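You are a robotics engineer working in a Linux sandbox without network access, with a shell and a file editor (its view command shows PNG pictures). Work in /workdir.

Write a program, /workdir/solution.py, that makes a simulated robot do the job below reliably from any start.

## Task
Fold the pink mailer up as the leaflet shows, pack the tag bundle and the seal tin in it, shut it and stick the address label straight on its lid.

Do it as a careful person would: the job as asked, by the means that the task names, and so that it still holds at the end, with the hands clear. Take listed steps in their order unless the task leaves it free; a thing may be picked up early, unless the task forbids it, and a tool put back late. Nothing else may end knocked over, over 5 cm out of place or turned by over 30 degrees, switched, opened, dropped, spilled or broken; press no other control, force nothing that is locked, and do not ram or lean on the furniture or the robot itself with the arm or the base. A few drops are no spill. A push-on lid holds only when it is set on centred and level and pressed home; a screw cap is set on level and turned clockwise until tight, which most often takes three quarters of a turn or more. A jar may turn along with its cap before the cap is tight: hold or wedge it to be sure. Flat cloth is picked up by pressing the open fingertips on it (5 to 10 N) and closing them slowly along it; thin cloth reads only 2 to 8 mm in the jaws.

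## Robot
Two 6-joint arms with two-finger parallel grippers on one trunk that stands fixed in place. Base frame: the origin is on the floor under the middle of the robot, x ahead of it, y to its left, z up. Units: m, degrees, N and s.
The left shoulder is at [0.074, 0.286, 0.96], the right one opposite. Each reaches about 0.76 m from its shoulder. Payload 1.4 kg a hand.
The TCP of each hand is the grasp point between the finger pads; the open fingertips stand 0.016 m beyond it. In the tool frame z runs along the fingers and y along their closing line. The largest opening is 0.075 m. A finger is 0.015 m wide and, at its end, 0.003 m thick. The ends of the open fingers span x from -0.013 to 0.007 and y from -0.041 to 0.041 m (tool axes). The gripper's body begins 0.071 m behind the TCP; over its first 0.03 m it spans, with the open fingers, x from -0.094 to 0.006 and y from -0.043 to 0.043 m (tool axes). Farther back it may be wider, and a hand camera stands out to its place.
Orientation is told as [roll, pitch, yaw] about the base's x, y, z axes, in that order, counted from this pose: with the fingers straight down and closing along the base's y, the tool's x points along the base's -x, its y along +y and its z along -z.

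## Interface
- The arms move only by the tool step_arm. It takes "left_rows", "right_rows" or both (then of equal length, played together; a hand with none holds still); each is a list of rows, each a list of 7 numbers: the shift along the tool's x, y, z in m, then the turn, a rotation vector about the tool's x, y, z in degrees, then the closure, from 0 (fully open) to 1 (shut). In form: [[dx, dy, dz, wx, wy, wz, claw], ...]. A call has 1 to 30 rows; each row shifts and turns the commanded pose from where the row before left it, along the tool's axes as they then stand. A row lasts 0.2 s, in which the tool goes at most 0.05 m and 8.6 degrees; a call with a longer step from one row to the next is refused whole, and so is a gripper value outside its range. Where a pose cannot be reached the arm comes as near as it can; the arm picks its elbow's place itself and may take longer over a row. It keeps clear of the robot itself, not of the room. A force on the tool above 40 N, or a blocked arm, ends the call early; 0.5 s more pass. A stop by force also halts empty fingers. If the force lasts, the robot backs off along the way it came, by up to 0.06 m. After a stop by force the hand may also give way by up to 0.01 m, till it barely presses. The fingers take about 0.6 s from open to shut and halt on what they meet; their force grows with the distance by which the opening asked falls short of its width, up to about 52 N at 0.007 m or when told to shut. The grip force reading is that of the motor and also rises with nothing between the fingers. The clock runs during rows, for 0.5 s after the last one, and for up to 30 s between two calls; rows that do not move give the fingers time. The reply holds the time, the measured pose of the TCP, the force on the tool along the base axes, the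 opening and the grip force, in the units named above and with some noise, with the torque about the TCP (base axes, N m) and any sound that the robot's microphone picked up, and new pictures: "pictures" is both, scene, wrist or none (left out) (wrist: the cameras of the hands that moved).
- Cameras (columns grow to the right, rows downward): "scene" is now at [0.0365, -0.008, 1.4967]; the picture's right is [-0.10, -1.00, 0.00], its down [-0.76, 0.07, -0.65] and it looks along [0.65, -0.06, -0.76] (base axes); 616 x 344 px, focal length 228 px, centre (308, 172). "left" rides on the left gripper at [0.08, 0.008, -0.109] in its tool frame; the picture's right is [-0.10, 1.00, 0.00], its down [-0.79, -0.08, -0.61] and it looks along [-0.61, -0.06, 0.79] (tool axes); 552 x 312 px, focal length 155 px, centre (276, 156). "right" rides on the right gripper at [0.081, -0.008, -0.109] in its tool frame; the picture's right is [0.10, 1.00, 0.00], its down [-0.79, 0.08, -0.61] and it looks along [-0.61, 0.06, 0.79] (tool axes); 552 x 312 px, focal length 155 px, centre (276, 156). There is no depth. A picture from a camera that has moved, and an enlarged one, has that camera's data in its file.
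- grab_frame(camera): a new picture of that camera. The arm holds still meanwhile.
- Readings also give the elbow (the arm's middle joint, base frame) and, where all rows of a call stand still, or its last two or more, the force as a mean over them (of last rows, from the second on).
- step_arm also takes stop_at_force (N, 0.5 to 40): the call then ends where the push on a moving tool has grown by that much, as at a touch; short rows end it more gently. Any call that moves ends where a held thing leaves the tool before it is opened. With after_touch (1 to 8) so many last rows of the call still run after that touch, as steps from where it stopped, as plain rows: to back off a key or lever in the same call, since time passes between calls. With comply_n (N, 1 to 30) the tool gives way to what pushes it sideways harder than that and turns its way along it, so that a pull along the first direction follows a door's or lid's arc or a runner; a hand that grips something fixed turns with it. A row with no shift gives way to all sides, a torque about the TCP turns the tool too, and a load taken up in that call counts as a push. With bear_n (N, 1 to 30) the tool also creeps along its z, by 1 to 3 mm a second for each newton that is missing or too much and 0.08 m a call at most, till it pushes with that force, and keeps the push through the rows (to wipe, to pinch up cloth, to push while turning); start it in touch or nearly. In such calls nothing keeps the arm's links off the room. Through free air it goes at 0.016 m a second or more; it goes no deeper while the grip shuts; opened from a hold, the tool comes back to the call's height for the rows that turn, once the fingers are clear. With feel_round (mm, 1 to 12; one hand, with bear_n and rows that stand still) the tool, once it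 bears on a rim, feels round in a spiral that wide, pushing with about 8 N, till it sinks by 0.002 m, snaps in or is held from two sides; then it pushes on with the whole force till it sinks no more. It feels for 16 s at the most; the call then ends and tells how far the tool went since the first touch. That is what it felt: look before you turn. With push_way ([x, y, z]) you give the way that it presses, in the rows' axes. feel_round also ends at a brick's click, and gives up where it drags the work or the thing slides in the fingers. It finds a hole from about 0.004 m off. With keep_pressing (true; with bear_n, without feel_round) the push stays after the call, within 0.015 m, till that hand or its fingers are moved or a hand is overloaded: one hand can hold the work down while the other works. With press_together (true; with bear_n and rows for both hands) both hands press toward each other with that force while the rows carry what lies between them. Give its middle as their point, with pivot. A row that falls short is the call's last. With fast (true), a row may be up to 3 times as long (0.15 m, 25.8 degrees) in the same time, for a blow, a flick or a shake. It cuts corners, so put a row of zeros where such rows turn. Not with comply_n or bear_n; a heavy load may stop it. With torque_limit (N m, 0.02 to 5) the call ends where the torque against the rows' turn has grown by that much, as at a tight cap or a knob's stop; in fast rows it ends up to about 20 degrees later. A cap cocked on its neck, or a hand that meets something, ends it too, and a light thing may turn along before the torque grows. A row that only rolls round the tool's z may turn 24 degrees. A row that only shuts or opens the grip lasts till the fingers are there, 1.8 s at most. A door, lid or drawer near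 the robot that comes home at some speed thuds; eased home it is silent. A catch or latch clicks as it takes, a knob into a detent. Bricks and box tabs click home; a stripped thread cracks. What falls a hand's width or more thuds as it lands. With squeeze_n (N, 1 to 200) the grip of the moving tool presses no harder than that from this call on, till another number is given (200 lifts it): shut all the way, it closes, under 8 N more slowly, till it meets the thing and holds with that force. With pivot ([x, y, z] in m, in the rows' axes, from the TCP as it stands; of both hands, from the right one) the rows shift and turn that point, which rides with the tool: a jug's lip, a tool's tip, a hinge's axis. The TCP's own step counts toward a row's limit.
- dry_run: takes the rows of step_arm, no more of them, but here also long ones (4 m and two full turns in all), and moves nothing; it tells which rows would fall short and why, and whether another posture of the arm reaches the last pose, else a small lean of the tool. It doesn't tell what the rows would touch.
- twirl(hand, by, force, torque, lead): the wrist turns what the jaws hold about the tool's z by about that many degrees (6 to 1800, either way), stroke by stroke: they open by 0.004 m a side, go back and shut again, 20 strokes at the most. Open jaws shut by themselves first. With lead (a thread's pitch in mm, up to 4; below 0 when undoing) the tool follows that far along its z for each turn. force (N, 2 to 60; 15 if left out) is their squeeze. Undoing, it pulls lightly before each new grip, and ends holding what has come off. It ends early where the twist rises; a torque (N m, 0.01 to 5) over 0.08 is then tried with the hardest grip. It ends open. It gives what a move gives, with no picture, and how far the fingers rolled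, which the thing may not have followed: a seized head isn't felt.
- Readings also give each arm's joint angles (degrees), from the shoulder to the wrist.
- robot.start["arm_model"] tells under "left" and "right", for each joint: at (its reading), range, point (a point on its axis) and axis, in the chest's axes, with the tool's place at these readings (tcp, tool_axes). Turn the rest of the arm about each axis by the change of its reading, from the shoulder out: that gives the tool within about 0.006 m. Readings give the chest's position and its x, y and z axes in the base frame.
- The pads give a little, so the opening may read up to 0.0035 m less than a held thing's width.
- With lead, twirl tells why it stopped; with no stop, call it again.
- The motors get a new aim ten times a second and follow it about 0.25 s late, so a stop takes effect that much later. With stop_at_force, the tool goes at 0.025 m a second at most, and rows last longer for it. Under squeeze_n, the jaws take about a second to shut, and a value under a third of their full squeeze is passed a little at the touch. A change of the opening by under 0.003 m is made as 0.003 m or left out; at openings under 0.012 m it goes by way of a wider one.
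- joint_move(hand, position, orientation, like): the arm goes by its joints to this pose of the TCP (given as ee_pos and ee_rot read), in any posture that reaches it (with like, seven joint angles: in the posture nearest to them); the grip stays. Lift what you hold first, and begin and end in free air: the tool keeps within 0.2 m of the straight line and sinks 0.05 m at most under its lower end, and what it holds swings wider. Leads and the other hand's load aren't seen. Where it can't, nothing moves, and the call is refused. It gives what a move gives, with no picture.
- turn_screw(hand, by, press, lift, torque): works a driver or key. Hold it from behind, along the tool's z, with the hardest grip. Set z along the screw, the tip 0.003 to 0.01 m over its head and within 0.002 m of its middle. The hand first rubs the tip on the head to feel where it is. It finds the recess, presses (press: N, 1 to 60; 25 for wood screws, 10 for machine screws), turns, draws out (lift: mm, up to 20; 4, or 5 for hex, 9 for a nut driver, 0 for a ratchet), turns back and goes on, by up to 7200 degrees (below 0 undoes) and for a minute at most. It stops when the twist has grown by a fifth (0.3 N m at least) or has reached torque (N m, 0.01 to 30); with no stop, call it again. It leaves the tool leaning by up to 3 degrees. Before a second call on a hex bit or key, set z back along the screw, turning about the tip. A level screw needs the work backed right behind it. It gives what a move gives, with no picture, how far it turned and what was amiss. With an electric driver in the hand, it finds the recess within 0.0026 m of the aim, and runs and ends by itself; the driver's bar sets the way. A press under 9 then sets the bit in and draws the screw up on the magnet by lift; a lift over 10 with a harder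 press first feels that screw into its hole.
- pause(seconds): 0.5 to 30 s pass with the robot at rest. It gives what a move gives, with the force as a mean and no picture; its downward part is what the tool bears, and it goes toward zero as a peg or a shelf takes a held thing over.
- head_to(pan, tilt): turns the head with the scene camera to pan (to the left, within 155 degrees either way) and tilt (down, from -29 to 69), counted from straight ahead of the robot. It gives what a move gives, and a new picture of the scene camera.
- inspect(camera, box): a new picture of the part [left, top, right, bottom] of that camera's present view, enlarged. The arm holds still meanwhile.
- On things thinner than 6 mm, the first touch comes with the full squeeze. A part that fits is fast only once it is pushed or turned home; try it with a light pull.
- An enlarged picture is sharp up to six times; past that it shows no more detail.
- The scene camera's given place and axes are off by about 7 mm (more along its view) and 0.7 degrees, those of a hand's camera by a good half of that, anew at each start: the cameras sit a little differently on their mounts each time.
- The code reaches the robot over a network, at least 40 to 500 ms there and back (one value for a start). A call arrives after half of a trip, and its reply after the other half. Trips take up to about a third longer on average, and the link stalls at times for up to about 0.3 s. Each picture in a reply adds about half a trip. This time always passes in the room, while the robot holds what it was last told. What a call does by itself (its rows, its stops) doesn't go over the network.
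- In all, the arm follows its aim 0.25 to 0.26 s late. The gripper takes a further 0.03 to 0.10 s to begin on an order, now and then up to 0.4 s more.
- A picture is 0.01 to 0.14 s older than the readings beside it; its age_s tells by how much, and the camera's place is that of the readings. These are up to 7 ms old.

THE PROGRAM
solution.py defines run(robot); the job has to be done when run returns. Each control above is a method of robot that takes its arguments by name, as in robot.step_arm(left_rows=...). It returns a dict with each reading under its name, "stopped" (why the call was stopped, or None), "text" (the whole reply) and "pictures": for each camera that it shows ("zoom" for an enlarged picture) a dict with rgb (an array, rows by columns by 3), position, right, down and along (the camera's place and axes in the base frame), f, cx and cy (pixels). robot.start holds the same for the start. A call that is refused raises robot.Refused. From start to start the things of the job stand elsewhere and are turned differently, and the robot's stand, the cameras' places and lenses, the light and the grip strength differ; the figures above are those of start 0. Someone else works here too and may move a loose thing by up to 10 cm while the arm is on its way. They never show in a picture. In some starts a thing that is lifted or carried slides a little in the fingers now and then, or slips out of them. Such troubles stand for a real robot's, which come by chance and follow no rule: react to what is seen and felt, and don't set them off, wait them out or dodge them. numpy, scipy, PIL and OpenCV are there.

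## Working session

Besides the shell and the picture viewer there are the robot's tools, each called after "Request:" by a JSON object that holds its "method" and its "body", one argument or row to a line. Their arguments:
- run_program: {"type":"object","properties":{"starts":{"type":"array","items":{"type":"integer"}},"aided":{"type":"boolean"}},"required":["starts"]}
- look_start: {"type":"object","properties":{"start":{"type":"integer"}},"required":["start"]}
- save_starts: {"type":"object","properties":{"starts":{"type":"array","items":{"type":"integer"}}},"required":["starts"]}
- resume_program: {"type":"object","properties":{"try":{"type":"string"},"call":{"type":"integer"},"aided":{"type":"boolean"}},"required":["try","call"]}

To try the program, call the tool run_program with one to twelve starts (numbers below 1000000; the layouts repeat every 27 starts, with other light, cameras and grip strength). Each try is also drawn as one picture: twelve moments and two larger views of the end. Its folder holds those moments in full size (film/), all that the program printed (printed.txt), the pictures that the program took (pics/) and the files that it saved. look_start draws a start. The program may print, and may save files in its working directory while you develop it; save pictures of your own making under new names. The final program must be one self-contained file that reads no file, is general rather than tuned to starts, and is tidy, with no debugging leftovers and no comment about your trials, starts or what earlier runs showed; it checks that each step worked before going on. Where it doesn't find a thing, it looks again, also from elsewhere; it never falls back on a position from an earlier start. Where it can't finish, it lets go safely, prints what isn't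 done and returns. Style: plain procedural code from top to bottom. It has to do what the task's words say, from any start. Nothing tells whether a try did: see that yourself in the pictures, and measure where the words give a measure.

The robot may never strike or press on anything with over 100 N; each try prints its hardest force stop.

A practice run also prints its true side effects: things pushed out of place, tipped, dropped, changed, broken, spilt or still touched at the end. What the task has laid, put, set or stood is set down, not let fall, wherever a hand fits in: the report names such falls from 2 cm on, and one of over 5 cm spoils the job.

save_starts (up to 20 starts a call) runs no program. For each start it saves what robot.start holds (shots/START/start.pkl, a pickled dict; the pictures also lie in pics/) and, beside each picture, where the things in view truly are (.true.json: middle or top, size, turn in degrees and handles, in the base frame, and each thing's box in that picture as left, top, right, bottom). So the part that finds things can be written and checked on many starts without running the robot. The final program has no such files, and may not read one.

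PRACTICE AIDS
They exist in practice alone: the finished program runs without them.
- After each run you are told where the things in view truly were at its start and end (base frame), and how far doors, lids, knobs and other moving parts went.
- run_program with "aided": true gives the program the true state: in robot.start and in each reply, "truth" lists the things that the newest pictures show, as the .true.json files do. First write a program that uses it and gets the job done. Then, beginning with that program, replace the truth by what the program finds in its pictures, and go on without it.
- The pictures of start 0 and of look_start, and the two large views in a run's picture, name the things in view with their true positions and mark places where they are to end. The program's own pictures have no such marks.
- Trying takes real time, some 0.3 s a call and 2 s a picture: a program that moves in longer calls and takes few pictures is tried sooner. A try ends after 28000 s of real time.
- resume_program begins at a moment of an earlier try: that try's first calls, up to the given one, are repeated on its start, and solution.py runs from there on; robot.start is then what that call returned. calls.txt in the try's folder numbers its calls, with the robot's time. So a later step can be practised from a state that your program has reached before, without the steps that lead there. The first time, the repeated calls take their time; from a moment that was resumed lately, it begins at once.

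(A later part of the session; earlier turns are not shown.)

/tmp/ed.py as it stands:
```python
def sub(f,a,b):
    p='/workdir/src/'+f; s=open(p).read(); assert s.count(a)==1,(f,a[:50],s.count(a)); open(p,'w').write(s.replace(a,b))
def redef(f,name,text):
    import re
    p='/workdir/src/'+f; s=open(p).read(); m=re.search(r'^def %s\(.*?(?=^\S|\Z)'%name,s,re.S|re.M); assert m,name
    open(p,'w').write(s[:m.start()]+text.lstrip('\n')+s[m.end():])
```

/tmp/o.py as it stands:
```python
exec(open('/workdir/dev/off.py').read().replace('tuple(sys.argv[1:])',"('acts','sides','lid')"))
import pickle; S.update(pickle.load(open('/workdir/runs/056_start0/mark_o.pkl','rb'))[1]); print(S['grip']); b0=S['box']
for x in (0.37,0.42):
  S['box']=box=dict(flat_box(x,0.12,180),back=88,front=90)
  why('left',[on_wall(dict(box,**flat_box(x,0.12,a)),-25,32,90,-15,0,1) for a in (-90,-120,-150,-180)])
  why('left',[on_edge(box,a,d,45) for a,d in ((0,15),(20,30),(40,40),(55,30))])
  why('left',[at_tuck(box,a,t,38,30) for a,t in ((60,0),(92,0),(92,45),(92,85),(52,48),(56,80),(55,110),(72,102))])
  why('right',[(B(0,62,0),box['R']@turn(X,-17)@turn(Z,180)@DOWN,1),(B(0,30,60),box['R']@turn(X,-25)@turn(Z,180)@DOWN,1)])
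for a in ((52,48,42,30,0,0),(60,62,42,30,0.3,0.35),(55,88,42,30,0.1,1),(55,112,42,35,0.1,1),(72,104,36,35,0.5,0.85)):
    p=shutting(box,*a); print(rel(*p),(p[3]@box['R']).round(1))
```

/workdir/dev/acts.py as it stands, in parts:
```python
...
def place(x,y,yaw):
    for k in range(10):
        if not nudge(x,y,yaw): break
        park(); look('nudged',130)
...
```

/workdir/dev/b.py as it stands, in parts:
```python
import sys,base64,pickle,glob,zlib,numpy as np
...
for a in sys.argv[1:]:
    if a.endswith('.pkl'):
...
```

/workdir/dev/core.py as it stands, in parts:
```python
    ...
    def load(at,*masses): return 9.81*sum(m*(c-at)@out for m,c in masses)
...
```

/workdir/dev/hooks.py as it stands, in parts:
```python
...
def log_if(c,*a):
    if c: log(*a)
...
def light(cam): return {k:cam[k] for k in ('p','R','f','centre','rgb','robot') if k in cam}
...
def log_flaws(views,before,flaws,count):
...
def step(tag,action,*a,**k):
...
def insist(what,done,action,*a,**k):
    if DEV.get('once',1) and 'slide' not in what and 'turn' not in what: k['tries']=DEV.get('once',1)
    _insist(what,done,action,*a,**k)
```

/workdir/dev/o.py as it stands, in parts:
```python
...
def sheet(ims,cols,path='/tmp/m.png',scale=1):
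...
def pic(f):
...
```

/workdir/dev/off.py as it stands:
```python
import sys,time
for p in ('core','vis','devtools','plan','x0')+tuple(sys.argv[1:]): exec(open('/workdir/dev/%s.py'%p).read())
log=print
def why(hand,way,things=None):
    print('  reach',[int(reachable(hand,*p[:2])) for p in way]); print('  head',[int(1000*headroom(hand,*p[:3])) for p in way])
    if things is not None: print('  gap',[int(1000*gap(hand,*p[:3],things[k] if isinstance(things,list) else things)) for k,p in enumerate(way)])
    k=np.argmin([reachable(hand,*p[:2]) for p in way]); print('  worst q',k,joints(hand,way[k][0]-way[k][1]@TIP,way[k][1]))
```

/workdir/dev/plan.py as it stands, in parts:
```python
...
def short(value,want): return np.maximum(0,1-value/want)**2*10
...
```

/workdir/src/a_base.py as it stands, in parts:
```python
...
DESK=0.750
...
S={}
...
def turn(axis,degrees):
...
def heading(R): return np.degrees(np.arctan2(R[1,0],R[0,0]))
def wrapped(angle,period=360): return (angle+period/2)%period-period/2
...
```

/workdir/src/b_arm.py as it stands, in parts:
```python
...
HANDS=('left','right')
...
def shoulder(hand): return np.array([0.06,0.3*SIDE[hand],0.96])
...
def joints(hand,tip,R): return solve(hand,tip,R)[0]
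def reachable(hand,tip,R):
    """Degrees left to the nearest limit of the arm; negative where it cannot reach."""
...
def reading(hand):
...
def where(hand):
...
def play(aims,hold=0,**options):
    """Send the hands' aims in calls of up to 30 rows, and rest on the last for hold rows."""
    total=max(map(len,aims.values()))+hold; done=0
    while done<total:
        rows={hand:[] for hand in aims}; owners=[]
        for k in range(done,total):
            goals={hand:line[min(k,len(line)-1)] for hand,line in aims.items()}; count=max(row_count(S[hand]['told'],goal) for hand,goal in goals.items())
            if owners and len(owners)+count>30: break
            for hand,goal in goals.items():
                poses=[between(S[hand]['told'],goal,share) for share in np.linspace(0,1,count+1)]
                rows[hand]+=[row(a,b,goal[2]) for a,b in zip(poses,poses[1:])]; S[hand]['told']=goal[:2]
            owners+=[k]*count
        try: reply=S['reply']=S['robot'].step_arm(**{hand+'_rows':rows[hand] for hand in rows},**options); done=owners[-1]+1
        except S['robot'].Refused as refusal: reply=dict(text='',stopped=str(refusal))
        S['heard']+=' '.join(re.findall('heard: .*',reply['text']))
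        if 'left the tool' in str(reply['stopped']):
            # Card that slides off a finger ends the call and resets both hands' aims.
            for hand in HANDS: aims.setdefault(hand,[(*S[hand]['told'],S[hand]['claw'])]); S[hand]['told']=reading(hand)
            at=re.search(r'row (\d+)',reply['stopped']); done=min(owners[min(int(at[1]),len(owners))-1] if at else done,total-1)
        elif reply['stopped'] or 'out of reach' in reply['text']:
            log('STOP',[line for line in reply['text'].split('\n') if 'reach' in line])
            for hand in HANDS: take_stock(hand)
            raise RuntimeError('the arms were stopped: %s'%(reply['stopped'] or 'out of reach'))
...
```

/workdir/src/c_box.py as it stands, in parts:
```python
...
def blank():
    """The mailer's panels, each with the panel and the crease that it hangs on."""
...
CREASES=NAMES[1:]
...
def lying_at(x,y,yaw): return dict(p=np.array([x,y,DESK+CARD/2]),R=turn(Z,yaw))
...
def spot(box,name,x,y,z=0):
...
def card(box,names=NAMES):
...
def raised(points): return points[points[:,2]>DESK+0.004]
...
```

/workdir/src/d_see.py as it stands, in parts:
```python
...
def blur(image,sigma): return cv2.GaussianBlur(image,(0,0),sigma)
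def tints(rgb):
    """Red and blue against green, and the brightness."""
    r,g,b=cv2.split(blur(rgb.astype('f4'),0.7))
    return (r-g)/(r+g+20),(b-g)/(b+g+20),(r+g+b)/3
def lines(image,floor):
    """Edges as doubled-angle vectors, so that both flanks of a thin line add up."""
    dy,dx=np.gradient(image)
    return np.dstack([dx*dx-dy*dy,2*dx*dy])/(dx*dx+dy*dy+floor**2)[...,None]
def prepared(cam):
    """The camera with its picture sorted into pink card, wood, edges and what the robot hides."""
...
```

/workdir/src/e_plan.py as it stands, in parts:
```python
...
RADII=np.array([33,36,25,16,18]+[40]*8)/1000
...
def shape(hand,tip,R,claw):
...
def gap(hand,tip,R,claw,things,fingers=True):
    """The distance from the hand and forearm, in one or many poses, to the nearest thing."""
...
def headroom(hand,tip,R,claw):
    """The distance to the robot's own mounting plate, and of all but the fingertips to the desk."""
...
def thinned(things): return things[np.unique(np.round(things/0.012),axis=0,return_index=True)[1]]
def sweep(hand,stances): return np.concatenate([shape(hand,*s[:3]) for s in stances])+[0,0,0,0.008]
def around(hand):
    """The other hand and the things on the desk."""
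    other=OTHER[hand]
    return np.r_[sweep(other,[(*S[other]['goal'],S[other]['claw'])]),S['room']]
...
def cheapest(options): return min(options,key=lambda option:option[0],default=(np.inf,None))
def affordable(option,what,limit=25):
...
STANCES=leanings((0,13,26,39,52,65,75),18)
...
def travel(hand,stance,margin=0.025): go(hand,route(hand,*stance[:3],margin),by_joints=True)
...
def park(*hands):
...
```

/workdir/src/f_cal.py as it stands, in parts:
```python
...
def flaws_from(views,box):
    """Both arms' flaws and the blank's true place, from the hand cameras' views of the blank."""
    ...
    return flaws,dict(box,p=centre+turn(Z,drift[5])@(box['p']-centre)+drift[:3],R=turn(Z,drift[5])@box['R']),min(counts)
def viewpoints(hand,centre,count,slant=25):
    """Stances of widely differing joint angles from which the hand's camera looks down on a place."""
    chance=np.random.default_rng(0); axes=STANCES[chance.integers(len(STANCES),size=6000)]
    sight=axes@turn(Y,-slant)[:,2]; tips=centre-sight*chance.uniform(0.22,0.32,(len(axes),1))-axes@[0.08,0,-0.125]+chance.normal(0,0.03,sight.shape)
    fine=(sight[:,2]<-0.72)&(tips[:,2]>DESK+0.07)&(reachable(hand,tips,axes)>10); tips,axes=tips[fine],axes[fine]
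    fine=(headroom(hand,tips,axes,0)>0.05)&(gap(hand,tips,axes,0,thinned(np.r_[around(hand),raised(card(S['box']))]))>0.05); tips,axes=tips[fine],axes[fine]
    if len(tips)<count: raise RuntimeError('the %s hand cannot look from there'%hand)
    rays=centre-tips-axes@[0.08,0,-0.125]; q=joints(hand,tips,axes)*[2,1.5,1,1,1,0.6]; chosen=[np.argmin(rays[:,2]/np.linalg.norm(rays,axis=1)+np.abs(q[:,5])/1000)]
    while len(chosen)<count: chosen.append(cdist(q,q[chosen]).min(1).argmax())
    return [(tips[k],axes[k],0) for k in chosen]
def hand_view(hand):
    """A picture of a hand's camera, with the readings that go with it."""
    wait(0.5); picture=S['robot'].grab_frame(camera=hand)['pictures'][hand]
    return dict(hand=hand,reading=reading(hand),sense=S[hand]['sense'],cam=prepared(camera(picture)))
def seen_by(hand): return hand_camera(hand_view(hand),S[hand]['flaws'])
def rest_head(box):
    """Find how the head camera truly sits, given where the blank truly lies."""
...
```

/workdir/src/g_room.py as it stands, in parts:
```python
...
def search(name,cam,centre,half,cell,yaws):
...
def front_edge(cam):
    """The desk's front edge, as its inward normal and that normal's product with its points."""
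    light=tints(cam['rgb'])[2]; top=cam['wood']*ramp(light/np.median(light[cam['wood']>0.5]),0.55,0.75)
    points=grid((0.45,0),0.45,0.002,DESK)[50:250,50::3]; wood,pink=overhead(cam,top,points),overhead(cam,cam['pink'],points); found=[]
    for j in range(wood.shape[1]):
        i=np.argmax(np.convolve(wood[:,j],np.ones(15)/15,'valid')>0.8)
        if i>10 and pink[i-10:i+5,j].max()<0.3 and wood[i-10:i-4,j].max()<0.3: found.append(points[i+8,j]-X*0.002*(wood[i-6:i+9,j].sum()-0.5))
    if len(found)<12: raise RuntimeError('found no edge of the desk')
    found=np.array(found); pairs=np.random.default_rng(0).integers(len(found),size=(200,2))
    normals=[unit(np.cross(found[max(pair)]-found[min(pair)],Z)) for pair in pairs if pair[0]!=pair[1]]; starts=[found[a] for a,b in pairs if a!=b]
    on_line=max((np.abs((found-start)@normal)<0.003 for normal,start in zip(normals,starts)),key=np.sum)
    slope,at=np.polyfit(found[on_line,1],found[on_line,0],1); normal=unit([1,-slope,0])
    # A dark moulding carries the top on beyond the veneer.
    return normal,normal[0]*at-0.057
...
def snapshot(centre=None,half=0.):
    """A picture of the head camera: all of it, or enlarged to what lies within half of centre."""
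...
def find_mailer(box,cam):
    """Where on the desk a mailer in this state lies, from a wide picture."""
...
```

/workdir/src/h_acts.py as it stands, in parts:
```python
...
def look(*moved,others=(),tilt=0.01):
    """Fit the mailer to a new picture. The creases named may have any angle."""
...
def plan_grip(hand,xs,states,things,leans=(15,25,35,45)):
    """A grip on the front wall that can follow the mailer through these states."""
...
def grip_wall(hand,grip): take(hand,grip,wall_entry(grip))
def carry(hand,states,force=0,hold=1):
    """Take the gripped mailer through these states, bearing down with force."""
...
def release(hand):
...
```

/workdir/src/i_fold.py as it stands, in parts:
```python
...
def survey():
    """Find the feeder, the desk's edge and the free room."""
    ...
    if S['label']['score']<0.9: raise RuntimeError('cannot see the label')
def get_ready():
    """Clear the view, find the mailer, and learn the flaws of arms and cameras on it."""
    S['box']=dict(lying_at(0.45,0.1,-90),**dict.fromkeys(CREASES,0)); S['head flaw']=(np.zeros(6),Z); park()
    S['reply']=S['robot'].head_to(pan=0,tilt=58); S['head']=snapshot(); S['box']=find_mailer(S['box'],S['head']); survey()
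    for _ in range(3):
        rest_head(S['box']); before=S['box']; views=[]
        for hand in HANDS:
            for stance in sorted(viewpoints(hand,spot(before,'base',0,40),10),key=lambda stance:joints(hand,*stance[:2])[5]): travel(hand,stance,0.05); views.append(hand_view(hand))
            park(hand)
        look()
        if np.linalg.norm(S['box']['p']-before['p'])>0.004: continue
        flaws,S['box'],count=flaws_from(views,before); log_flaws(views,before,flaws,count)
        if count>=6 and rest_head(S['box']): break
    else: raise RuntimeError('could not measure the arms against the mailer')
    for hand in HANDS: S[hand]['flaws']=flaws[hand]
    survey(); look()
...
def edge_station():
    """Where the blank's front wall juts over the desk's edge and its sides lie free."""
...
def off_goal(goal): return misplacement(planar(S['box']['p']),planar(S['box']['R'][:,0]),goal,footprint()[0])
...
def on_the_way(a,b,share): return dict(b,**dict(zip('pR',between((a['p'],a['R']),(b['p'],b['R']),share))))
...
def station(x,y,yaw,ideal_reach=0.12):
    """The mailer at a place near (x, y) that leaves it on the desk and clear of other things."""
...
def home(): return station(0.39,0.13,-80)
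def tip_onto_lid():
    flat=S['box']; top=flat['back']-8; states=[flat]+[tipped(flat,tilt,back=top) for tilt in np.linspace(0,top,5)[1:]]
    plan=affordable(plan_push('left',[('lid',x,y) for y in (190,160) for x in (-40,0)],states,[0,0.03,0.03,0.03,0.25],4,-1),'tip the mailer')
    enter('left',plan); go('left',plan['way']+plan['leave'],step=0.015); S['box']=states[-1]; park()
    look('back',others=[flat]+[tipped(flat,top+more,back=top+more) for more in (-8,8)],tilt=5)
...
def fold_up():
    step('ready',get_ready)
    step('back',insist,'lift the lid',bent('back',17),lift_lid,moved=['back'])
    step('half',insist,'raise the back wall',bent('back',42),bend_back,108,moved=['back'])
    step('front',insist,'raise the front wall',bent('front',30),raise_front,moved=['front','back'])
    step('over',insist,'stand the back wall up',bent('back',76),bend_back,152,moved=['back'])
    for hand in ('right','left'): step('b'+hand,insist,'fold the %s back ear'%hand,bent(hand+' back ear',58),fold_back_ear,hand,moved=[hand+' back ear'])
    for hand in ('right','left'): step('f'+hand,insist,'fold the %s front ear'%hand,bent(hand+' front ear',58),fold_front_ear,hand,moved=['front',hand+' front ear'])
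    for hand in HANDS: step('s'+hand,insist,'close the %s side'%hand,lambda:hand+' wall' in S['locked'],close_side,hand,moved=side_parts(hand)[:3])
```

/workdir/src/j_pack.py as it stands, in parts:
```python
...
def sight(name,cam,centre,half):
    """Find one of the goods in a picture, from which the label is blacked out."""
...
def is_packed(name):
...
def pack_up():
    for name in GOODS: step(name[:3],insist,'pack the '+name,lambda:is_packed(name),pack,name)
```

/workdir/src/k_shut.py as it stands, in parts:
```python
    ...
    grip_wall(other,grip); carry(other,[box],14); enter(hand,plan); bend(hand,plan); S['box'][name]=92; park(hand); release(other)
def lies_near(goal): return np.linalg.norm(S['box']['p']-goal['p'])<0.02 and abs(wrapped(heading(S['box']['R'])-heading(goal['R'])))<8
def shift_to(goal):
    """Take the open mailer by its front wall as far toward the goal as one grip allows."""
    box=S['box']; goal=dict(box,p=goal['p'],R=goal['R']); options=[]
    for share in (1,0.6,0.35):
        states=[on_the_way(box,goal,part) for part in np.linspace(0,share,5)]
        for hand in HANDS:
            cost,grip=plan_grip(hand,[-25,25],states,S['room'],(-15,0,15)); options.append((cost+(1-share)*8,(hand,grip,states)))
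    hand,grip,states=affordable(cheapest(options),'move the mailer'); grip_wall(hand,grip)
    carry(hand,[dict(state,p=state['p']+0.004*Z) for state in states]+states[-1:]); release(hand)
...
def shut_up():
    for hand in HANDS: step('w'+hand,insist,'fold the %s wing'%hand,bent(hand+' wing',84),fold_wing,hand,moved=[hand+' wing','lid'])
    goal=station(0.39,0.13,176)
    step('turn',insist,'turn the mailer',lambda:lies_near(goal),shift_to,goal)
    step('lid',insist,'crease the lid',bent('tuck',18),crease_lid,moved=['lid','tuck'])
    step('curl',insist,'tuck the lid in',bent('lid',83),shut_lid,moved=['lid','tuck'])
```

```bash
cd /workdir && cat > /tmp/e.py <<'E'
exec(open('/workdir/dev/ed.py').read())
redef('d_see.py','tints','''
def tints(rgb):
    """Red and blue against green, less the cast that shows on the wood, and the brightness."""
    r,g,b=cv2.split(blur(rgb.astype('f4'),0.7)); red,blue,light=(r-g)/(r+g+20),(b-g)/(b+g+20),(r+g+b)/3
    wood=(red-blue>0.28)&(red+blue<0)&(light>55); cast=float(np.median((red+blue)[wood]))/2+0.043 if wood.mean()>0.02 else 0
    return red-cast,blue-cast,light
''')
sub('g_room.py',"pink[i-10:i+5,j].max()<0.3","pink[i-10:i+5,j].mean()<0.2")
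sub('b_arm.py',"""        if 'left the tool' in str(reply['stopped']):
            # Card that slides off a finger ends the call and resets both hands' aims.
            for hand in HANDS: aims.setdefault(hand,[(*S[hand]['told'],S[hand]['claw'])]); S[hand]['told']=reading(hand)
            at=re.search(r'row (\\d+)',reply['stopped']); done=min(owners[min(int(at[1]),len(owners))-1] if at else done,total-1)
""","""        short=re.search(r'row (\\d+): [^;]*; short by ([\\d.]+) m and ([\\d.]+) deg',reply['text']); slipped=re.search(r'row (\\d+).*left the tool',str(reply['stopped']))
        if slipped or (short and not reply['stopped'] and float(short[2])<0.012 and float(short[3])<8 and spare):
            # Card that slides off a finger, or a near miss, ends the call and resets both hands' aims.
            log_if(short,'SHORT',short and short[0])
            for hand in HANDS: aims.setdefault(hand,[(*S[hand]['told'],S[hand]['claw'])]); S[hand]['told']=reading(hand)
            done=owners[min(int((slipped or short)[1]),len(owners))-1]+(not slipped); spare-=not slipped
""")
sub('b_arm.py',"+hold; done=0\n","+hold; done=0; spare=8\n")
sub('e_plan.py',"def sweep(hand,stances): return np.concatenate([shape(hand,*s[:3]) for s in stances])+[0,0,0,0.008]",
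'''def sweep(hand,stances):
    """The room that an arm takes up in these stances; the robot keeps widest of the wrist."""
    balls=np.concatenate([shape(hand,*s[:3]) for s in stances]); balls[:,3]+=np.where(balls[:,3]==RADII[-1],0.024,0.01)
    return balls''')
redef('f_cal.py','viewpoints','''
def viewpoints(hand,centre,count,slant=25):
    """Stances of widely differing joint angles from which the hand's camera looks down on a place."""
    chance=np.random.default_rng(0); things=thinned(np.r_[around(hand),raised(card(S['box']))])
    for steep,far in ((0.72,0.32),(0.6,0.38),(0.45,0.46)):
        axes=STANCES[chance.integers(len(STANCES),size=6000)]; sight=axes@turn(Y,-slant)[:,2]
        tips=centre-sight*chance.uniform(0.22,far,(len(axes),1))-axes@[0.08,0,-0.125]+chance.normal(0,0.03,sight.shape)
        fine=(sight[:,2]<-steep)&(tips[:,2]>DESK+0.07)&(reachable(hand,tips,axes)>10); tips,axes=tips[fine],axes[fine]
        if fine.any(): fine=(headroom(hand,tips,axes,0)>0.05)&(gap(hand,tips,axes,0,things)>0.05); tips,axes=tips[fine],axes[fine]
        if len(tips)>=3*count: break
    if len(tips)<count: raise RuntimeError('the %s hand cannot look from there'%hand)
    rays=centre-tips-axes@[0.08,0,-0.125]; q=joints(hand,tips,axes)*[2,1.5,1,1,1,0.6]; chosen=[np.argmin(rays[:,2]/np.linalg.norm(rays,axis=1)+np.abs(q[:,5])/1000)]
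    while len(chosen)<count: chosen.append(cdist(q,q[chosen]).min(1).argmax())
    return [(tips[k],axes[k],0) for k in chosen]
''')
redef('i_fold.py','get_ready','''
def measure():
    """Learn the flaws of the arms and cameras from views of the flat blank."""
    for _ in range(3):
        rest_head(S['box']); before=S['box']; views=[]
        for hand in HANDS:
            for stance in sorted(viewpoints(hand,spot(before,'base',0,40),10),key=lambda stance:joints(hand,*stance[:2])[5]): travel(hand,stance,0.05); views.append(hand_view(hand))
            park(hand)
        look()
        if np.linalg.norm(S['box']['p']-before['p'])>0.004: continue
        flaws,S['box'],count=flaws_from(views,before); log_flaws(views,before,flaws,count)
        if count>=6 and rest_head(S['box']): break
    else: raise RuntimeError('could not measure the arms against the mailer')
    for hand in HANDS: S[hand]['flaws']=flaws[hand]
    survey(); look()
def get_ready():
    """Clear the view, find the mailer, and measure on it where both arms see it well."""
    S['box']=dict(lying_at(0.45,0.1,-90),**dict.fromkeys(CREASES,0)); S['head flaw']=(np.zeros(6),Z); park()
    S['reply']=S['robot'].head_to(pan=0,tilt=58); S['head']=snapshot(); S['box']=find_mailer(S['box'],S['head']); survey(); measure()
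    if np.linalg.norm(spot(S['box'],'base',0,40)-shoulder('right'))>0.7:
        goal=edge_station(); insist('slide the blank nearer',lambda:off_goal(goal)[0]<4,nudge,goal,tries=10); measure()
''')
redef('k_shut.py','lies_near','')
redef('k_shut.py','shift_to','')
sub('i_fold.py',"def tip_onto_lid():",'''def lies_near(goal,reach,swing): return np.linalg.norm(S['box']['p']-goal['p'])<reach and abs(wrapped(heading(S['box']['R'])-heading(goal['R'])))<swing
def shift_to(goal):
    """Take the open mailer by its front wall as far toward the goal as one grip allows."""
    rest=S['box']['front']; box=dict(S['box'],front=max(rest,80)); goal=dict(box,p=goal['p'],R=goal['R']); options=[]
    for share in (1,0.6,0.35):
        states=[on_the_way(box,goal,part) for part in np.linspace(0,share,5)]
        for hand in HANDS:
            cost,grip=plan_grip(hand,[-25,25],states,S['room'],(-15,0,15,35)); options.append((cost+(1-share)*8,(hand,grip,states)))
    hand,grip,states=affordable(cheapest(options),'move the mailer',40); grip_wall(hand,grip)
    carry(hand,[dict(state,p=state['p']+0.004*Z) for state in states]+states[-1:]); release(hand); S['box']['front']=rest
def bring_to(goal,reach=0.04,swing=11):
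    if S['box']['front']>30: insist('move the mailer into place',lambda:lies_near(goal,reach,swing),shift_to,goal)
def at_home(action,*arguments):
    bring_to(station(0.395,0.14,-86)); action(*arguments)
def tip_onto_lid():''')
s=open('/workdir/src/i_fold.py').read()
s=s.replace("bend_back,152,moved=['back']","at_home,bend_back,152,moved=['back','lid']").replace(",fold_back_ear,hand,",",at_home,fold_back_ear,hand,").replace(",fold_front_ear,hand,",",at_home,fold_front_ear,hand,")
open('/workdir/src/i_fold.py','w').write(s)
sub('k_shut.py',",fold_wing,hand,",",at_home,fold_wing,hand,")
sub('k_shut.py',"""    goal=station(0.39,0.13,176)
    step('turn',insist,'turn the mailer',lambda:lies_near(goal),shift_to,goal)""","""    step('turn',bring_to,station(0.39,0.13,176),0.02,8)""")
sub('j_pack.py',"lambda:is_packed(name),pack,name)","lambda:is_packed(name),at_home,pack,name)")
E
python3 /tmp/e.py; sed -i "s/'slide' not in what and 'turn' not in what/'slide' not in what and 'turn' not in what and 'place' not in what/" dev/hooks.py; cat > /tmp/t.py <<'E'
exec(open('/workdir/dev/o.py').read())
cam=prepared(pic('/workdir/runs/083_start4/pics/006_scene.png')); print(front_edge(cam))
ims=[np.dstack([cam['pink'],cam['wood'],0*cam['wood']])*255]
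for k in range(29):
    f=glob.glob('/workdir/shots/%d/pics/*scene.png'%k)[0]; cam=prepared(pic(f)); T=json.load(open(f[:-4]+'.true.json'))
    p=cam['pink']; m=cv2.dilate(cv2.morphologyEx((p>0.5).astype('u1'),cv2.MORPH_OPEN,np.ones((5,5))),np.ones((15,15)))
    print(k,'%.3f'%p[m==0].mean(),'%.2f'%np.median(cam['magenta'][cv2.erode(m,np.ones((19,19)))>0]),end='; ')
    if k in (4,7,13): ims.append(np.dstack([cam['pink'],cam['wood'],0*cam['wood']])*255)
sheet([i.astype('u1') for i in ims],2)
E
python3 /tmp/t.py; python3 dev/bench.py 069/1[2-9] 072/ 2>&1 | tail -22 | cut -c1-170
```

```text
(array([1.   , 0.006, 0.   ]), np.float64(0.34912147581317166))
0 0.005 0.16; 1 0.003 0.13; 2 0.007 0.11; 3 0.006 0.08; 4 0.007 0.13; 5 0.004 0.16; 6 0.004 0.13; 7 0.005 0.16; 8 0.008 0.16; 9 0.003 0.06; 10 0.002 0.16; 11 0.007 0.15; 12 0.006 0.14; 13 0.004 0.16; 14 0.007 0.07; 15 0.008 0.14; 16 0.004 0.13; 17 0.007 0.16; 18 0.005 0.07; 19 0.006 0.10; 20 0.004 0.16; 21 0.004 0.13; 22 0.004 0.16; 23 0.017 0.14; 24 0.009 0.15; 25 0.005 0.07; 26 0.005 0.13; 27 0.005 0.07; 28 0.007 0.14; 069/128 1.0s (380 128 -81 t-3) 0.77 T(375 124 754 -81 t2)  back 6/14 lid 9/0 LG 25
069/144 1.3s (380 128 -80 t0) 0.82 T(376 124 751 -81 t0)  back 32 LG 12
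069/160 1.2s (380 129 -80 t0) 0.83 T(376 124 751 -81 t0)  front 1/-7 back 56 LG 12/19
069/166 1.8s (402 132 -80 t51) 0.92 T(398 127 795 -81 t52)  back ?/51 LG 11
069/177 1.5s (409 132 -80 t0) 0.83 T(404 127 751 -81 t0)  front 48 back 51 LG 11/19
069/197 1.2s (404 131 -78 t0) 0.82 T(400 126 751 -79 t0)  front 36 back 93/102 lid 16/0 RBE ?/-10 LBE -12 LG 11/8
072/194 1.2s (408 133 -80 t0) 0.89 T(403 127 751 -81 t0)  front 48 back 83 lid 5/0 LG 12/15
072/210 1.4s (407 132 -81 t0) 0.85 T(402 127 751 -82 t0)  front 47 back 75 lid 4/0 RBE ?/81 LG 12
072/230 1.4s (408 132 -81 t0) 0.83 T(403 127 751 -81 t0)  front 47 back 71/78 lid 4/0 RBE ?/80 LBE 82 LG 12
072/248 1.7s (423 129 -83 t0) 0.84 T(419 123 751 -83 t0)  front 48 back 73/77 lid 4/0 RFE ?/79 RBE ?/80 LBE 82 LG 12
072/268 1.6s (433 136 -82 t0) 0.85 T(429 130 751 -82 t0)  front 48 back 74/78 lid 3 RFE ?/77 RBE ?/79 LFE 84 LBE 82 LG 11/15
072/285 1.5s (394 144 -91 t0) 0.88 T(391 139 751 -92 t0)  front 89 back 72 RFE 79 RBE 80 LFE 86 LBE 82 LW 42/45 LG ?/11
072/320 0.6s (392 151 -91 t0) 0.86 T(388 146 751 -92 t0)  RFE ?/80 RBE ?/88 LG 9
072/321 1.4s (391 151 -91 t0) 0.85 T(388 146 751 -92 t0)  RFE ?/83 RBE ?/86 LG 9
072/322 1.4s (392 151 -91 t0) 0.86 T(388 146 751 -92 t0)  RFE ?/82 RBE ?/86 LG 9
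```

View /tmp/m.png

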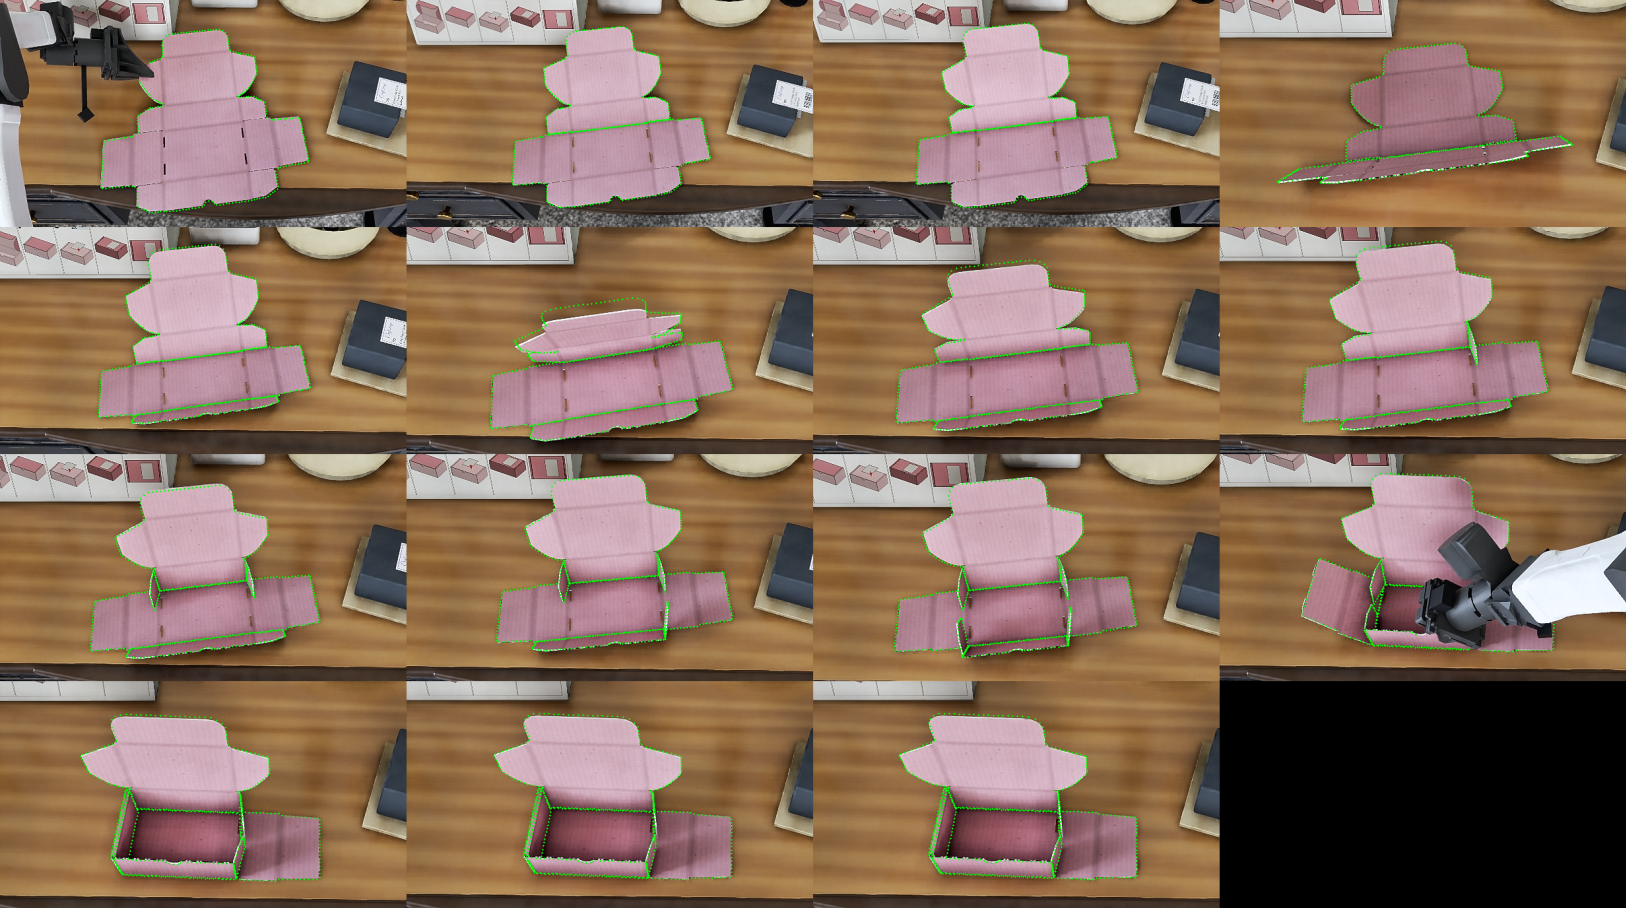

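```bash
cd /workdir && cat > /tmp/t.py <<'E'
exec(open('/workdir/dev/o.py').read())
for k in range(29):
    f=glob.glob('/workdir/shots/%d/pics/*scene.png'%k)[0]; cam=prepared(pic(f))
    r,g,b=cv2.split(blur(cam['rgb'].astype('f4'),0.7)); red,blue,light=(r-g)/(r+g+20),(b-g)/(b+g+20),(r+g+b)/3; mg=red+blue
    p=cam['pink']; m=cv2.morphologyEx((p>0.4).astype('u1'),cv2.MORPH_OPEN,np.ones((7,7)))>0
    wood=(red-blue>0.28)&(red+blue<0)&(light>55); grey=(np.abs(red-blue)<0.12)&(light>50)&(cv2.dilate(m.astype('u1'),np.ones((9,9)))==0)
    print(k,'wood %.2f %.2f m%.3f'%(np.median(red[wood]),np.median(blue[wood]),np.median(mg[wood])),'pink %.2f %.2f m%.3f l%d'%(np.median(red[m]),np.median(blue[m]),np.median(mg[m]),np.median(light[m])),'grey %.3f %.3f m%.3f sd%.3f'%(np.median(red[grey]),np.median(blue[grey]),np.median(mg[grey]),mg[grey].std()))
E
python3 /tmp/t.py
```

```text
0 wood 0.14 -0.22 m-0.077 pink 0.12 0.05 m0.170 l141 grey -0.015 0.001 m-0.006 sd0.021
1 wood 0.15 -0.24 m-0.082 pink 0.12 0.01 m0.135 l161 grey 0.014 -0.022 m-0.005 sd0.013
2 wood 0.16 -0.26 m-0.100 pink 0.10 -0.01 m0.089 l115 grey 0.009 -0.029 m-0.015 sd0.020
3 wood 0.15 -0.23 m-0.071 pink 0.08 0.02 m0.096 l65 grey 0.010 -0.005 m0.008 sd0.017
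4 wood 0.17 -0.22 m-0.051 pink 0.13 0.03 m0.166 l150 grey 0.012 -0.009 m0.007 sd0.020
5 wood 0.17 -0.27 m-0.096 pink 0.15 -0.00 m0.147 l121 grey 0.010 -0.045 m-0.023 sd0.019
6 wood 0.16 -0.25 m-0.092 pink 0.12 -0.00 m0.119 l167 grey 0.007 -0.033 m-0.020 sd0.017
7 wood 0.18 -0.26 m-0.085 pink 0.17 -0.00 m0.167 l133 grey 0.009 -0.035 m-0.022 sd0.018
8 wood 0.20 -0.26 m-0.067 pink 0.17 0.01 m0.175 l144 grey 0.035 -0.023 m0.008 sd0.021
9 wood 0.16 -0.24 m-0.083 pink 0.06 0.00 m0.061 l81 grey 0.007 -0.016 m-0.004 sd0.016
10 wood 0.18 -0.27 m-0.084 pink 0.16 0.02 m0.171 l141 grey 0.009 -0.020 m-0.006 sd0.016
11 wood 0.15 -0.24 m-0.088 pink 0.13 0.02 m0.146 l150 grey 0.001 -0.017 m-0.011 sd0.019
12 wood 0.15 -0.24 m-0.088 pink 0.11 0.03 m0.145 l147 grey -0.010 0.003 m-0.006 sd0.019
13 wood 0.15 -0.21 m-0.062 pink 0.14 0.06 m0.198 l145 grey -0.017 0.014 m-0.000 sd0.022
14 wood 0.16 -0.26 m-0.096 pink 0.09 -0.02 m0.062 l63 grey 0.004 -0.028 m-0.018 sd0.016
15 wood 0.20 -0.28 m-0.079 pink 0.17 -0.02 m0.147 l135 grey 0.032 -0.040 m-0.004 sd0.022
16 wood 0.19 -0.26 m-0.074 pink 0.15 -0.02 m0.131 l123 grey 0.025 -0.036 m-0.006 sd0.017
17 wood 0.17 -0.27 m-0.105 pink 0.16 -0.03 m0.138 l113 grey 0.007 -0.037 m-0.027 sd0.016
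18 wood 0.15 -0.27 m-0.112 pink 0.08 -0.01 m0.048 l64 grey -0.002 -0.045 m-0.039 sd0.016
19 wood 0.13 -0.22 m-0.090 pink 0.07 0.02 m0.092 l203 grey -0.000 -0.007 m-0.004 sd0.020
20 wood 0.15 -0.24 m-0.093 pink 0.15 0.03 m0.174 l113 grey -0.010 -0.014 m-0.021 sd0.021
21 wood 0.13 -0.20 m-0.068 pink 0.09 0.06 m0.149 l169 grey -0.018 0.016 m0.001 sd0.020
22 wood 0.18 -0.26 m-0.089 pink 0.16 0.01 m0.168 l133 grey 0.007 -0.030 m-0.012 sd0.019
23 wood 0.16 -0.24 m-0.086 pink 0.13 0.02 m0.139 l124 grey 0.008 -0.016 m-0.001 sd0.020
24 wood 0.18 -0.27 m-0.092 pink 0.15 -0.00 m0.147 l138 grey 0.019 -0.043 m-0.018 sd0.024
25 wood 0.19 -0.26 m-0.070 pink 0.11 -0.02 m0.082 l88 grey 0.031 -0.036 m-0.002 sd0.019
26 wood 0.14 -0.25 m-0.101 pink 0.11 0.01 m0.117 l175 grey 0.008 -0.032 m-0.020 sd0.019
27 wood 0.17 -0.25 m-0.074 pink 0.07 0.01 m0.085 l52 grey 0.012 -0.020 m-0.003 sd0.018
28 wood 0.16 -0.28 m-0.117 pink 0.14 -0.03 m0.109 l155 grey 0.015 -0.046 m-0.026 sd0.019
```

```bash
cd /workdir && python3 dev/b.py once=0
```

```text
(no output)
```

Request:
{"method": "run_program", "body": {
  "starts": [1,2,3,4,5,6,7,8,9,10],
  "aided": true
}}

```text
start 1: the program ran to its end; ended at 518 s after 289 calls; force stops 1, the hardest at 40 N; side effects: none; picture: runs/088_start1/film.png
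truly, at the start (base frame, m): pink mailer middle [0.473, 0.279, 0.751], turned -24.0 degrees; tag bundle middle [0.532, -0.26, 0.768], turned 33.0 degrees; pink mailer inside top [0.475, 0.283, 0.752], turned -24.0 degrees; seal tin middle [0.574, -0.325, 0.767], turned 33.0 degrees; address label middle [0.483, -0.184, 0.834], turned 33.0 degrees; pink mailer left front ear middle [0.341, 0.246, 0.751], turned to -0.0 degrees (shut 90.0, open 0.0); pink mailer front wall middle [0.439, 0.202, 0.751], turned to 0.0 degrees (shut 90.0, open 0.0); pink mailer left outer wall middle [0.368, 0.326, 0.751], turned to -0.0 degrees (shut 90.0, open 0.0); pink mailer left wall top middle [0.34, 0.338, 0.751], turned to -0.0 degrees (shut 90.0, open 0.0); pink mailer left inner wall middle [0.311, 0.351, 0.751], turned to -0.0 degrees (shut 90.0, open 0.0); pink mailer right front ear middle [0.539, 0.159, 0.751], turned to -0.0 degrees (shut 90.0, open 0.0); pink mailer left back ear middle [0.408, 0.399, 0.751], turned to 0.0 degrees (shut 90.0, open 0.0); label feeder middle [0.461, -0.15, 0.796], turned 33.0 degrees; pink mailer right outer wall middle [0.579, 0.233, 0.751], turned to -0.0 degrees (shut 90.0, open 0.0); pink mailer back wall middle [0.508, 0.357, 0.751], turned to -0.0 degrees (shut 90.0, open 0.0); pink mailer right wall top middle [0.607, 0.22, 0.751], turned to 0.0 degrees (shut 90.0, open 0.0)
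truly, at the end (base frame, m): pink mailer middle [0.371, 0.17, 0.77], turned -80.0 degrees; tag bundle middle [0.532, -0.26, 0.768], turned 33.0 degrees; pink mailer inside top [0.375, 0.171, 0.769], turned -80.0 degrees; seal tin middle [0.574, -0.325, 0.767], turned 33.0 degrees; address label middle [0.483, -0.184, 0.834], turned 33.0 degrees; pink mailer left inner wall middle [0.341, 0.345, 0.77], turned to -0.0 degrees (shut 90.0, open 0.0); pink mailer left front ear middle [0.275, 0.263, 0.798], turned to -0.0 degrees (shut 90.0, open 0.0); pink mailer left wall top middle [0.346, 0.314, 0.77], turned to -0.0 degrees (shut 90.0, open 0.0); pink mailer left outer wall middle [0.351, 0.283, 0.77], turned to 0.5 degrees (shut 90.0, open 0.0); pink mailer left back ear middle [0.431, 0.29, 0.751], turned to 0.0 degrees (shut 90.0, open 0.0); pink mailer front wall middle [0.292, 0.156, 0.799], turned to 1.1 degrees (shut 90.0, open 0.0); pink mailer left lid wing middle [0.519, 0.296, 0.757], turned to 15.9 degrees (shut 90.0, open 0.0); swap goods board middle [0.508, -0.222, 0.754], turned 33.0 degrees; pink mailer back wall middle [0.451, 0.184, 0.751], turned to 19.8 degrees (shut 90.0, open 0.0); label feeder middle [0.461, -0.15, 0.796], turned 33.0 degrees
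truly, parts that move: pink mailer left front ear turns from 90 (shut) to 0 (open) degrees: -0 at the start, -0 to -0 on the way, -0 at the end; pink mailer front wall turns from 90 (shut) to 0 (open) degrees: 0 at the start, -7.3 to 1.3 on the way, 1.1 at the end; pink mailer left outer wall turns from 90 (shut) to 0 (open) degrees: -0 at the start, -0.1 to 0.6 on the way, 0.5 at the end; pink mailer left wall top turns from 90 (shut) to 0 (open) degrees: -0 at the start, -0 to -0 on the way, -0 at the end; pink mailer left inner wall turns from 90 (shut) to 0 (open) degrees: -0 at the start, -0 to -0 on the way, -0 at the end; pink mailer right front ear turns from 90 (shut) to 0 (open) degrees: -0 at the start, -0 to 1.9 on the way, 1.2 at the end; pink mailer left back ear turns from 90 (shut) to 0 (open) degrees: 0 at the start, 0 to 0 on the way, 0 at the end; pink mailer right outer wall turns from 90 (shut) to 0 (open) degrees: -0 at the start, -0.1 to 2.2 on the way, 0.2 at the end
While trying to raise the back wall, the arms were stopped: stopped in row 2 (left hand): the force on the tool passed its limit at 40 N (the readings are from after the stop); the commanded pose is now the measured one.
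While trying to raise the back wall, the arms were stopped: out of reach.
While letting go, the arms were stopped: out of reach.
While letting go, the arms were stopped: out of reach.
While letting go, the arms were stopped: out of reach.
While trying to raise the front wall, the mailer did not stay tipped.
While trying to raise the front wall, found no room to tip the mailer.
While trying to raise the front wall, found no room to tip the mailer.
While trying to raise the front wall, found no room to tip the mailer.

start 2: the program ran to its end; ended at 1163 s after 506 calls; force stops 0; side effects: none; picture: runs/088_start2/film.png
truly, at the start (base frame, m): pink mailer middle [0.4, 0.095, 0.751], turned -115.0 degrees; tag bundle middle [0.546, -0.283, 0.768], turned 75.0 degrees; pink mailer inside top [0.404, 0.093, 0.752], turned -115.0 degrees; seal tin middle [0.621, -0.303, 0.767], turned 75.0 degrees; address label middle [0.459, -0.259, 0.834], turned 75.0 degrees; pink mailer right front ear middle [0.279, 0.033, 0.751], turned to -0.0 degrees (shut 90.0, open 0.0); pink mailer front wall middle [0.324, 0.131, 0.751], turned to 0.0 degrees (shut 90.0, open 0.0); pink mailer right outer wall middle [0.351, -0.009, 0.751], turned to -0.0 degrees (shut 90.0, open 0.0); pink mailer right wall top middle [0.337, -0.037, 0.751], turned to -0.0 degrees (shut 90.0, open 0.0); pink mailer right inner wall middle [0.324, -0.065, 0.751], turned to 0.0 degrees (shut 90.0, open 0.0); pink mailer right back ear middle [0.429, -0.038, 0.751], turned to 0.0 degrees (shut 90.0, open 0.0); pink mailer left front ear middle [0.372, 0.228, 0.751], turned to -0.0 degrees (shut 90.0, open 0.0); pink mailer back wall middle [0.477, 0.058, 0.751], turned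 to -0.0 degrees (shut 90.0, open 0.0); pink mailer left outer wall middle [0.45, 0.199, 0.751], turned to -0.0 degrees (shut 90.0, open 0.0); pink mailer left wall top middle [0.463, 0.227, 0.751], turned to 0.0 degrees (shut 90.0, open 0.0); pink mailer right lid wing middle [0.512, -0.068, 0.751], turned to 0.0 degrees (shut 90.0, open 0.0)
truly, at the end (base frame, m): pink mailer middle [0.412, 0.15, 0.751], turned -89.0 degrees; tag bundle middle [0.546, -0.283, 0.768], turned 75.0 degrees; pink mailer inside top [0.416, 0.15, 0.752], turned -89.0 degrees; seal tin middle [0.621, -0.303, 0.767], turned 75.0 degrees; address label middle [0.459, -0.259, 0.834], turned 75.0 degrees; pink mailer left wall top middle [0.41, 0.273, 0.799], turned to 30.9 degrees (shut 90.0, open 0.0); pink mailer left inner wall middle [0.411, 0.247, 0.813], turned to 73.7 degrees (shut 90.0, open 0.0); pink mailer left front ear middle [0.358, 0.236, 0.788], turned to 82.8 degrees (shut 90.0, open 0.0); pink mailer left lid wing middle [0.49, 0.25, 0.863], turned to 7.7 degrees (shut 90.0, open 0.0); label feeder middle [0.42, -0.248, 0.796], turned 75.0 degrees; pink mailer left outer wall middle [0.411, 0.254, 0.774], turned to 51.1 degrees (shut 90.0, open 0.0); pink mailer left back ear middle [0.45, 0.237, 0.783], turned to 82.1 degrees (shut 90.0, open 0.0); pink mailer tuck flap middle [0.512, 0.152, 0.94], turned to 0.2 degrees (shut 90.0, open 0.0); swap goods board middle [0.503, -0.271, 0.754], turned 75.0 degrees; pink mailer front wall middle [0.339, 0.149, 0.774], turned to 53.1 degrees (shut 90.0, open 0.0); pink mailer lid middle [0.494, 0.151, 0.861], turned to 0.8 degrees (shut 90.0, open 0.0)
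truly, parts that move: pink mailer right front ear turns from 90 (shut) to 0 (open) degrees: -0 at the start, -0 to 127.9 on the way, 74 at the end; pink mailer front wall turns from 90 (shut) to 0 (open) degrees: 0 at the start, -8 to 90.5 on the way, 53.1 at the end; pink mailer right outer wall turns from 90 (shut) to 0 (open) degrees: -0 at the start, -0.1 to 0.9 on the way, 0.2 at the end; pink mailer right wall top turns from 90 (shut) to 0 (open) degrees: -0 at the start, -0.3 to 0.6 on the way, -0.1 at the end; pink mailer right inner wall turns from 90 (shut) to 0 (open) degrees: 0 at the start, 0 to 0.5 on the way, 0.1 at the end; pink mailer right back ear turns from 90 (shut) to 0 (open) degrees: 0 at the start, -3.2 to 138.8 on the way, 80.6 at the end; pink mailer left front ear turns from 90 (shut) to 0 (open) degrees: -0 at the start, -0 to 139 on the way, 82.8 at the end; pink mailer back wall turns from 90 (shut) to 0 (open) degrees: -0 at the start, -1.3 to 140.1 on the way, 76.3 at the end

start 3: the program ran to its end; ended at 1152 s after 470 calls; force stops 1, the hardest at 40 N; side effects: none; picture: runs/088_start3/film.png
truly, at the start (base frame, m): pink mailer middle [0.44, 0.185, 0.751], turned -89.0 degrees; tag bundle middle [0.405, -0.216, 0.768], turned -165.0 degrees; pink mailer inside top [0.444, 0.185, 0.752], turned -89.0 degrees; seal tin middle [0.386, -0.141, 0.767], turned -165.0 degrees; address label middle [0.428, -0.303, 0.834], turned -165.0 degrees; pink mailer right front ear middle [0.359, 0.076, 0.751], turned to -0.0 degrees (shut 90.0, open 0.0); pink mailer front wall middle [0.356, 0.184, 0.751], turned to 0.0 degrees (shut 90.0, open 0.0); pink mailer right outer wall middle [0.442, 0.07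, 0.751], turned to -0.0 degrees (shut 90.0, open 0.0); pink mailer right wall top middle [0.443, 0.039, 0.751], turned to 0.0 degrees (shut 90.0, open 0.0); swap goods board middle [0.417, -0.259, 0.754], turned -165.0 degrees; pink mailer left front ear middle [0.355, 0.292, 0.751], turned to -0.0 degrees (shut 90.0, open 0.0); pink mailer right inner wall middle [0.443, 0.008, 0.751], turned to 0.0 degrees (shut 90.0, open 0.0); pink mailer left outer wall middle [0.438, 0.3, 0.751], turned to -0.0 degrees (shut 90.0, open 0.0); label feeder middle [0.439, -0.342, 0.796], turned -165.0 degrees; pink mailer right back ear middle [0.526, 0.079, 0.751], turned to 0.0 degrees (shut 90.0, open 0.0); pink mailer back wall middle [0.525, 0.187, 0.751], turned to -0.0 degrees (shut 90.0, open 0.0)
truly, at the end (base frame, m): pink mailer middle [0.391, 0.158, 0.751], turned -87.0 degrees; tag bundle middle [0.405, -0.216, 0.768], turned -165.0 degrees; pink mailer inside top [0.395, 0.158, 0.752], turned -87.0 degrees; seal tin middle [0.386, -0.141, 0.767], turned -165.0 degrees; address label middle [0.428, -0.303, 0.834], turned -165.0 degrees; label feeder middle [0.439, -0.342, 0.796], turned -165.0 degrees; pink mailer left wall top middle [0.385, 0.281, 0.798], turned to 34.2 degrees (shut 90.0, open 0.0); pink mailer left inner wall middle [0.387, 0.255, 0.812], turned to 71.3 degrees (shut 90.0, open 0.0); pink mailer left lid wing middle [0.462, 0.26, 0.864], turned to 8.6 degrees (shut 90.0, open 0.0); pink mailer left front ear middle [0.335, 0.242, 0.788], turned to 82.9 degrees (shut 90.0, open 0.0); pink mailer left outer wall middle [0.386, 0.262, 0.774], turned to 50.6 degrees (shut 90.0, open 0.0); swap goods board middle [0.417, -0.259, 0.754], turned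 -165.0 degrees; pink mailer left back ear middle [0.425, 0.246, 0.783], turned to 82.0 degrees (shut 90.0, open 0.0); pink mailer tuck flap middle [0.485, 0.162, 0.941], turned to 0.1 degrees (shut 90.0, open 0.0); pink mailer front wall middle [0.319, 0.154, 0.774], turned to 54.3 degrees (shut 90.0, open 0.0); pink mailer lid middle [0.47, 0.162, 0.862], turned to 0.8 degrees (shut 90.0, open 0.0)
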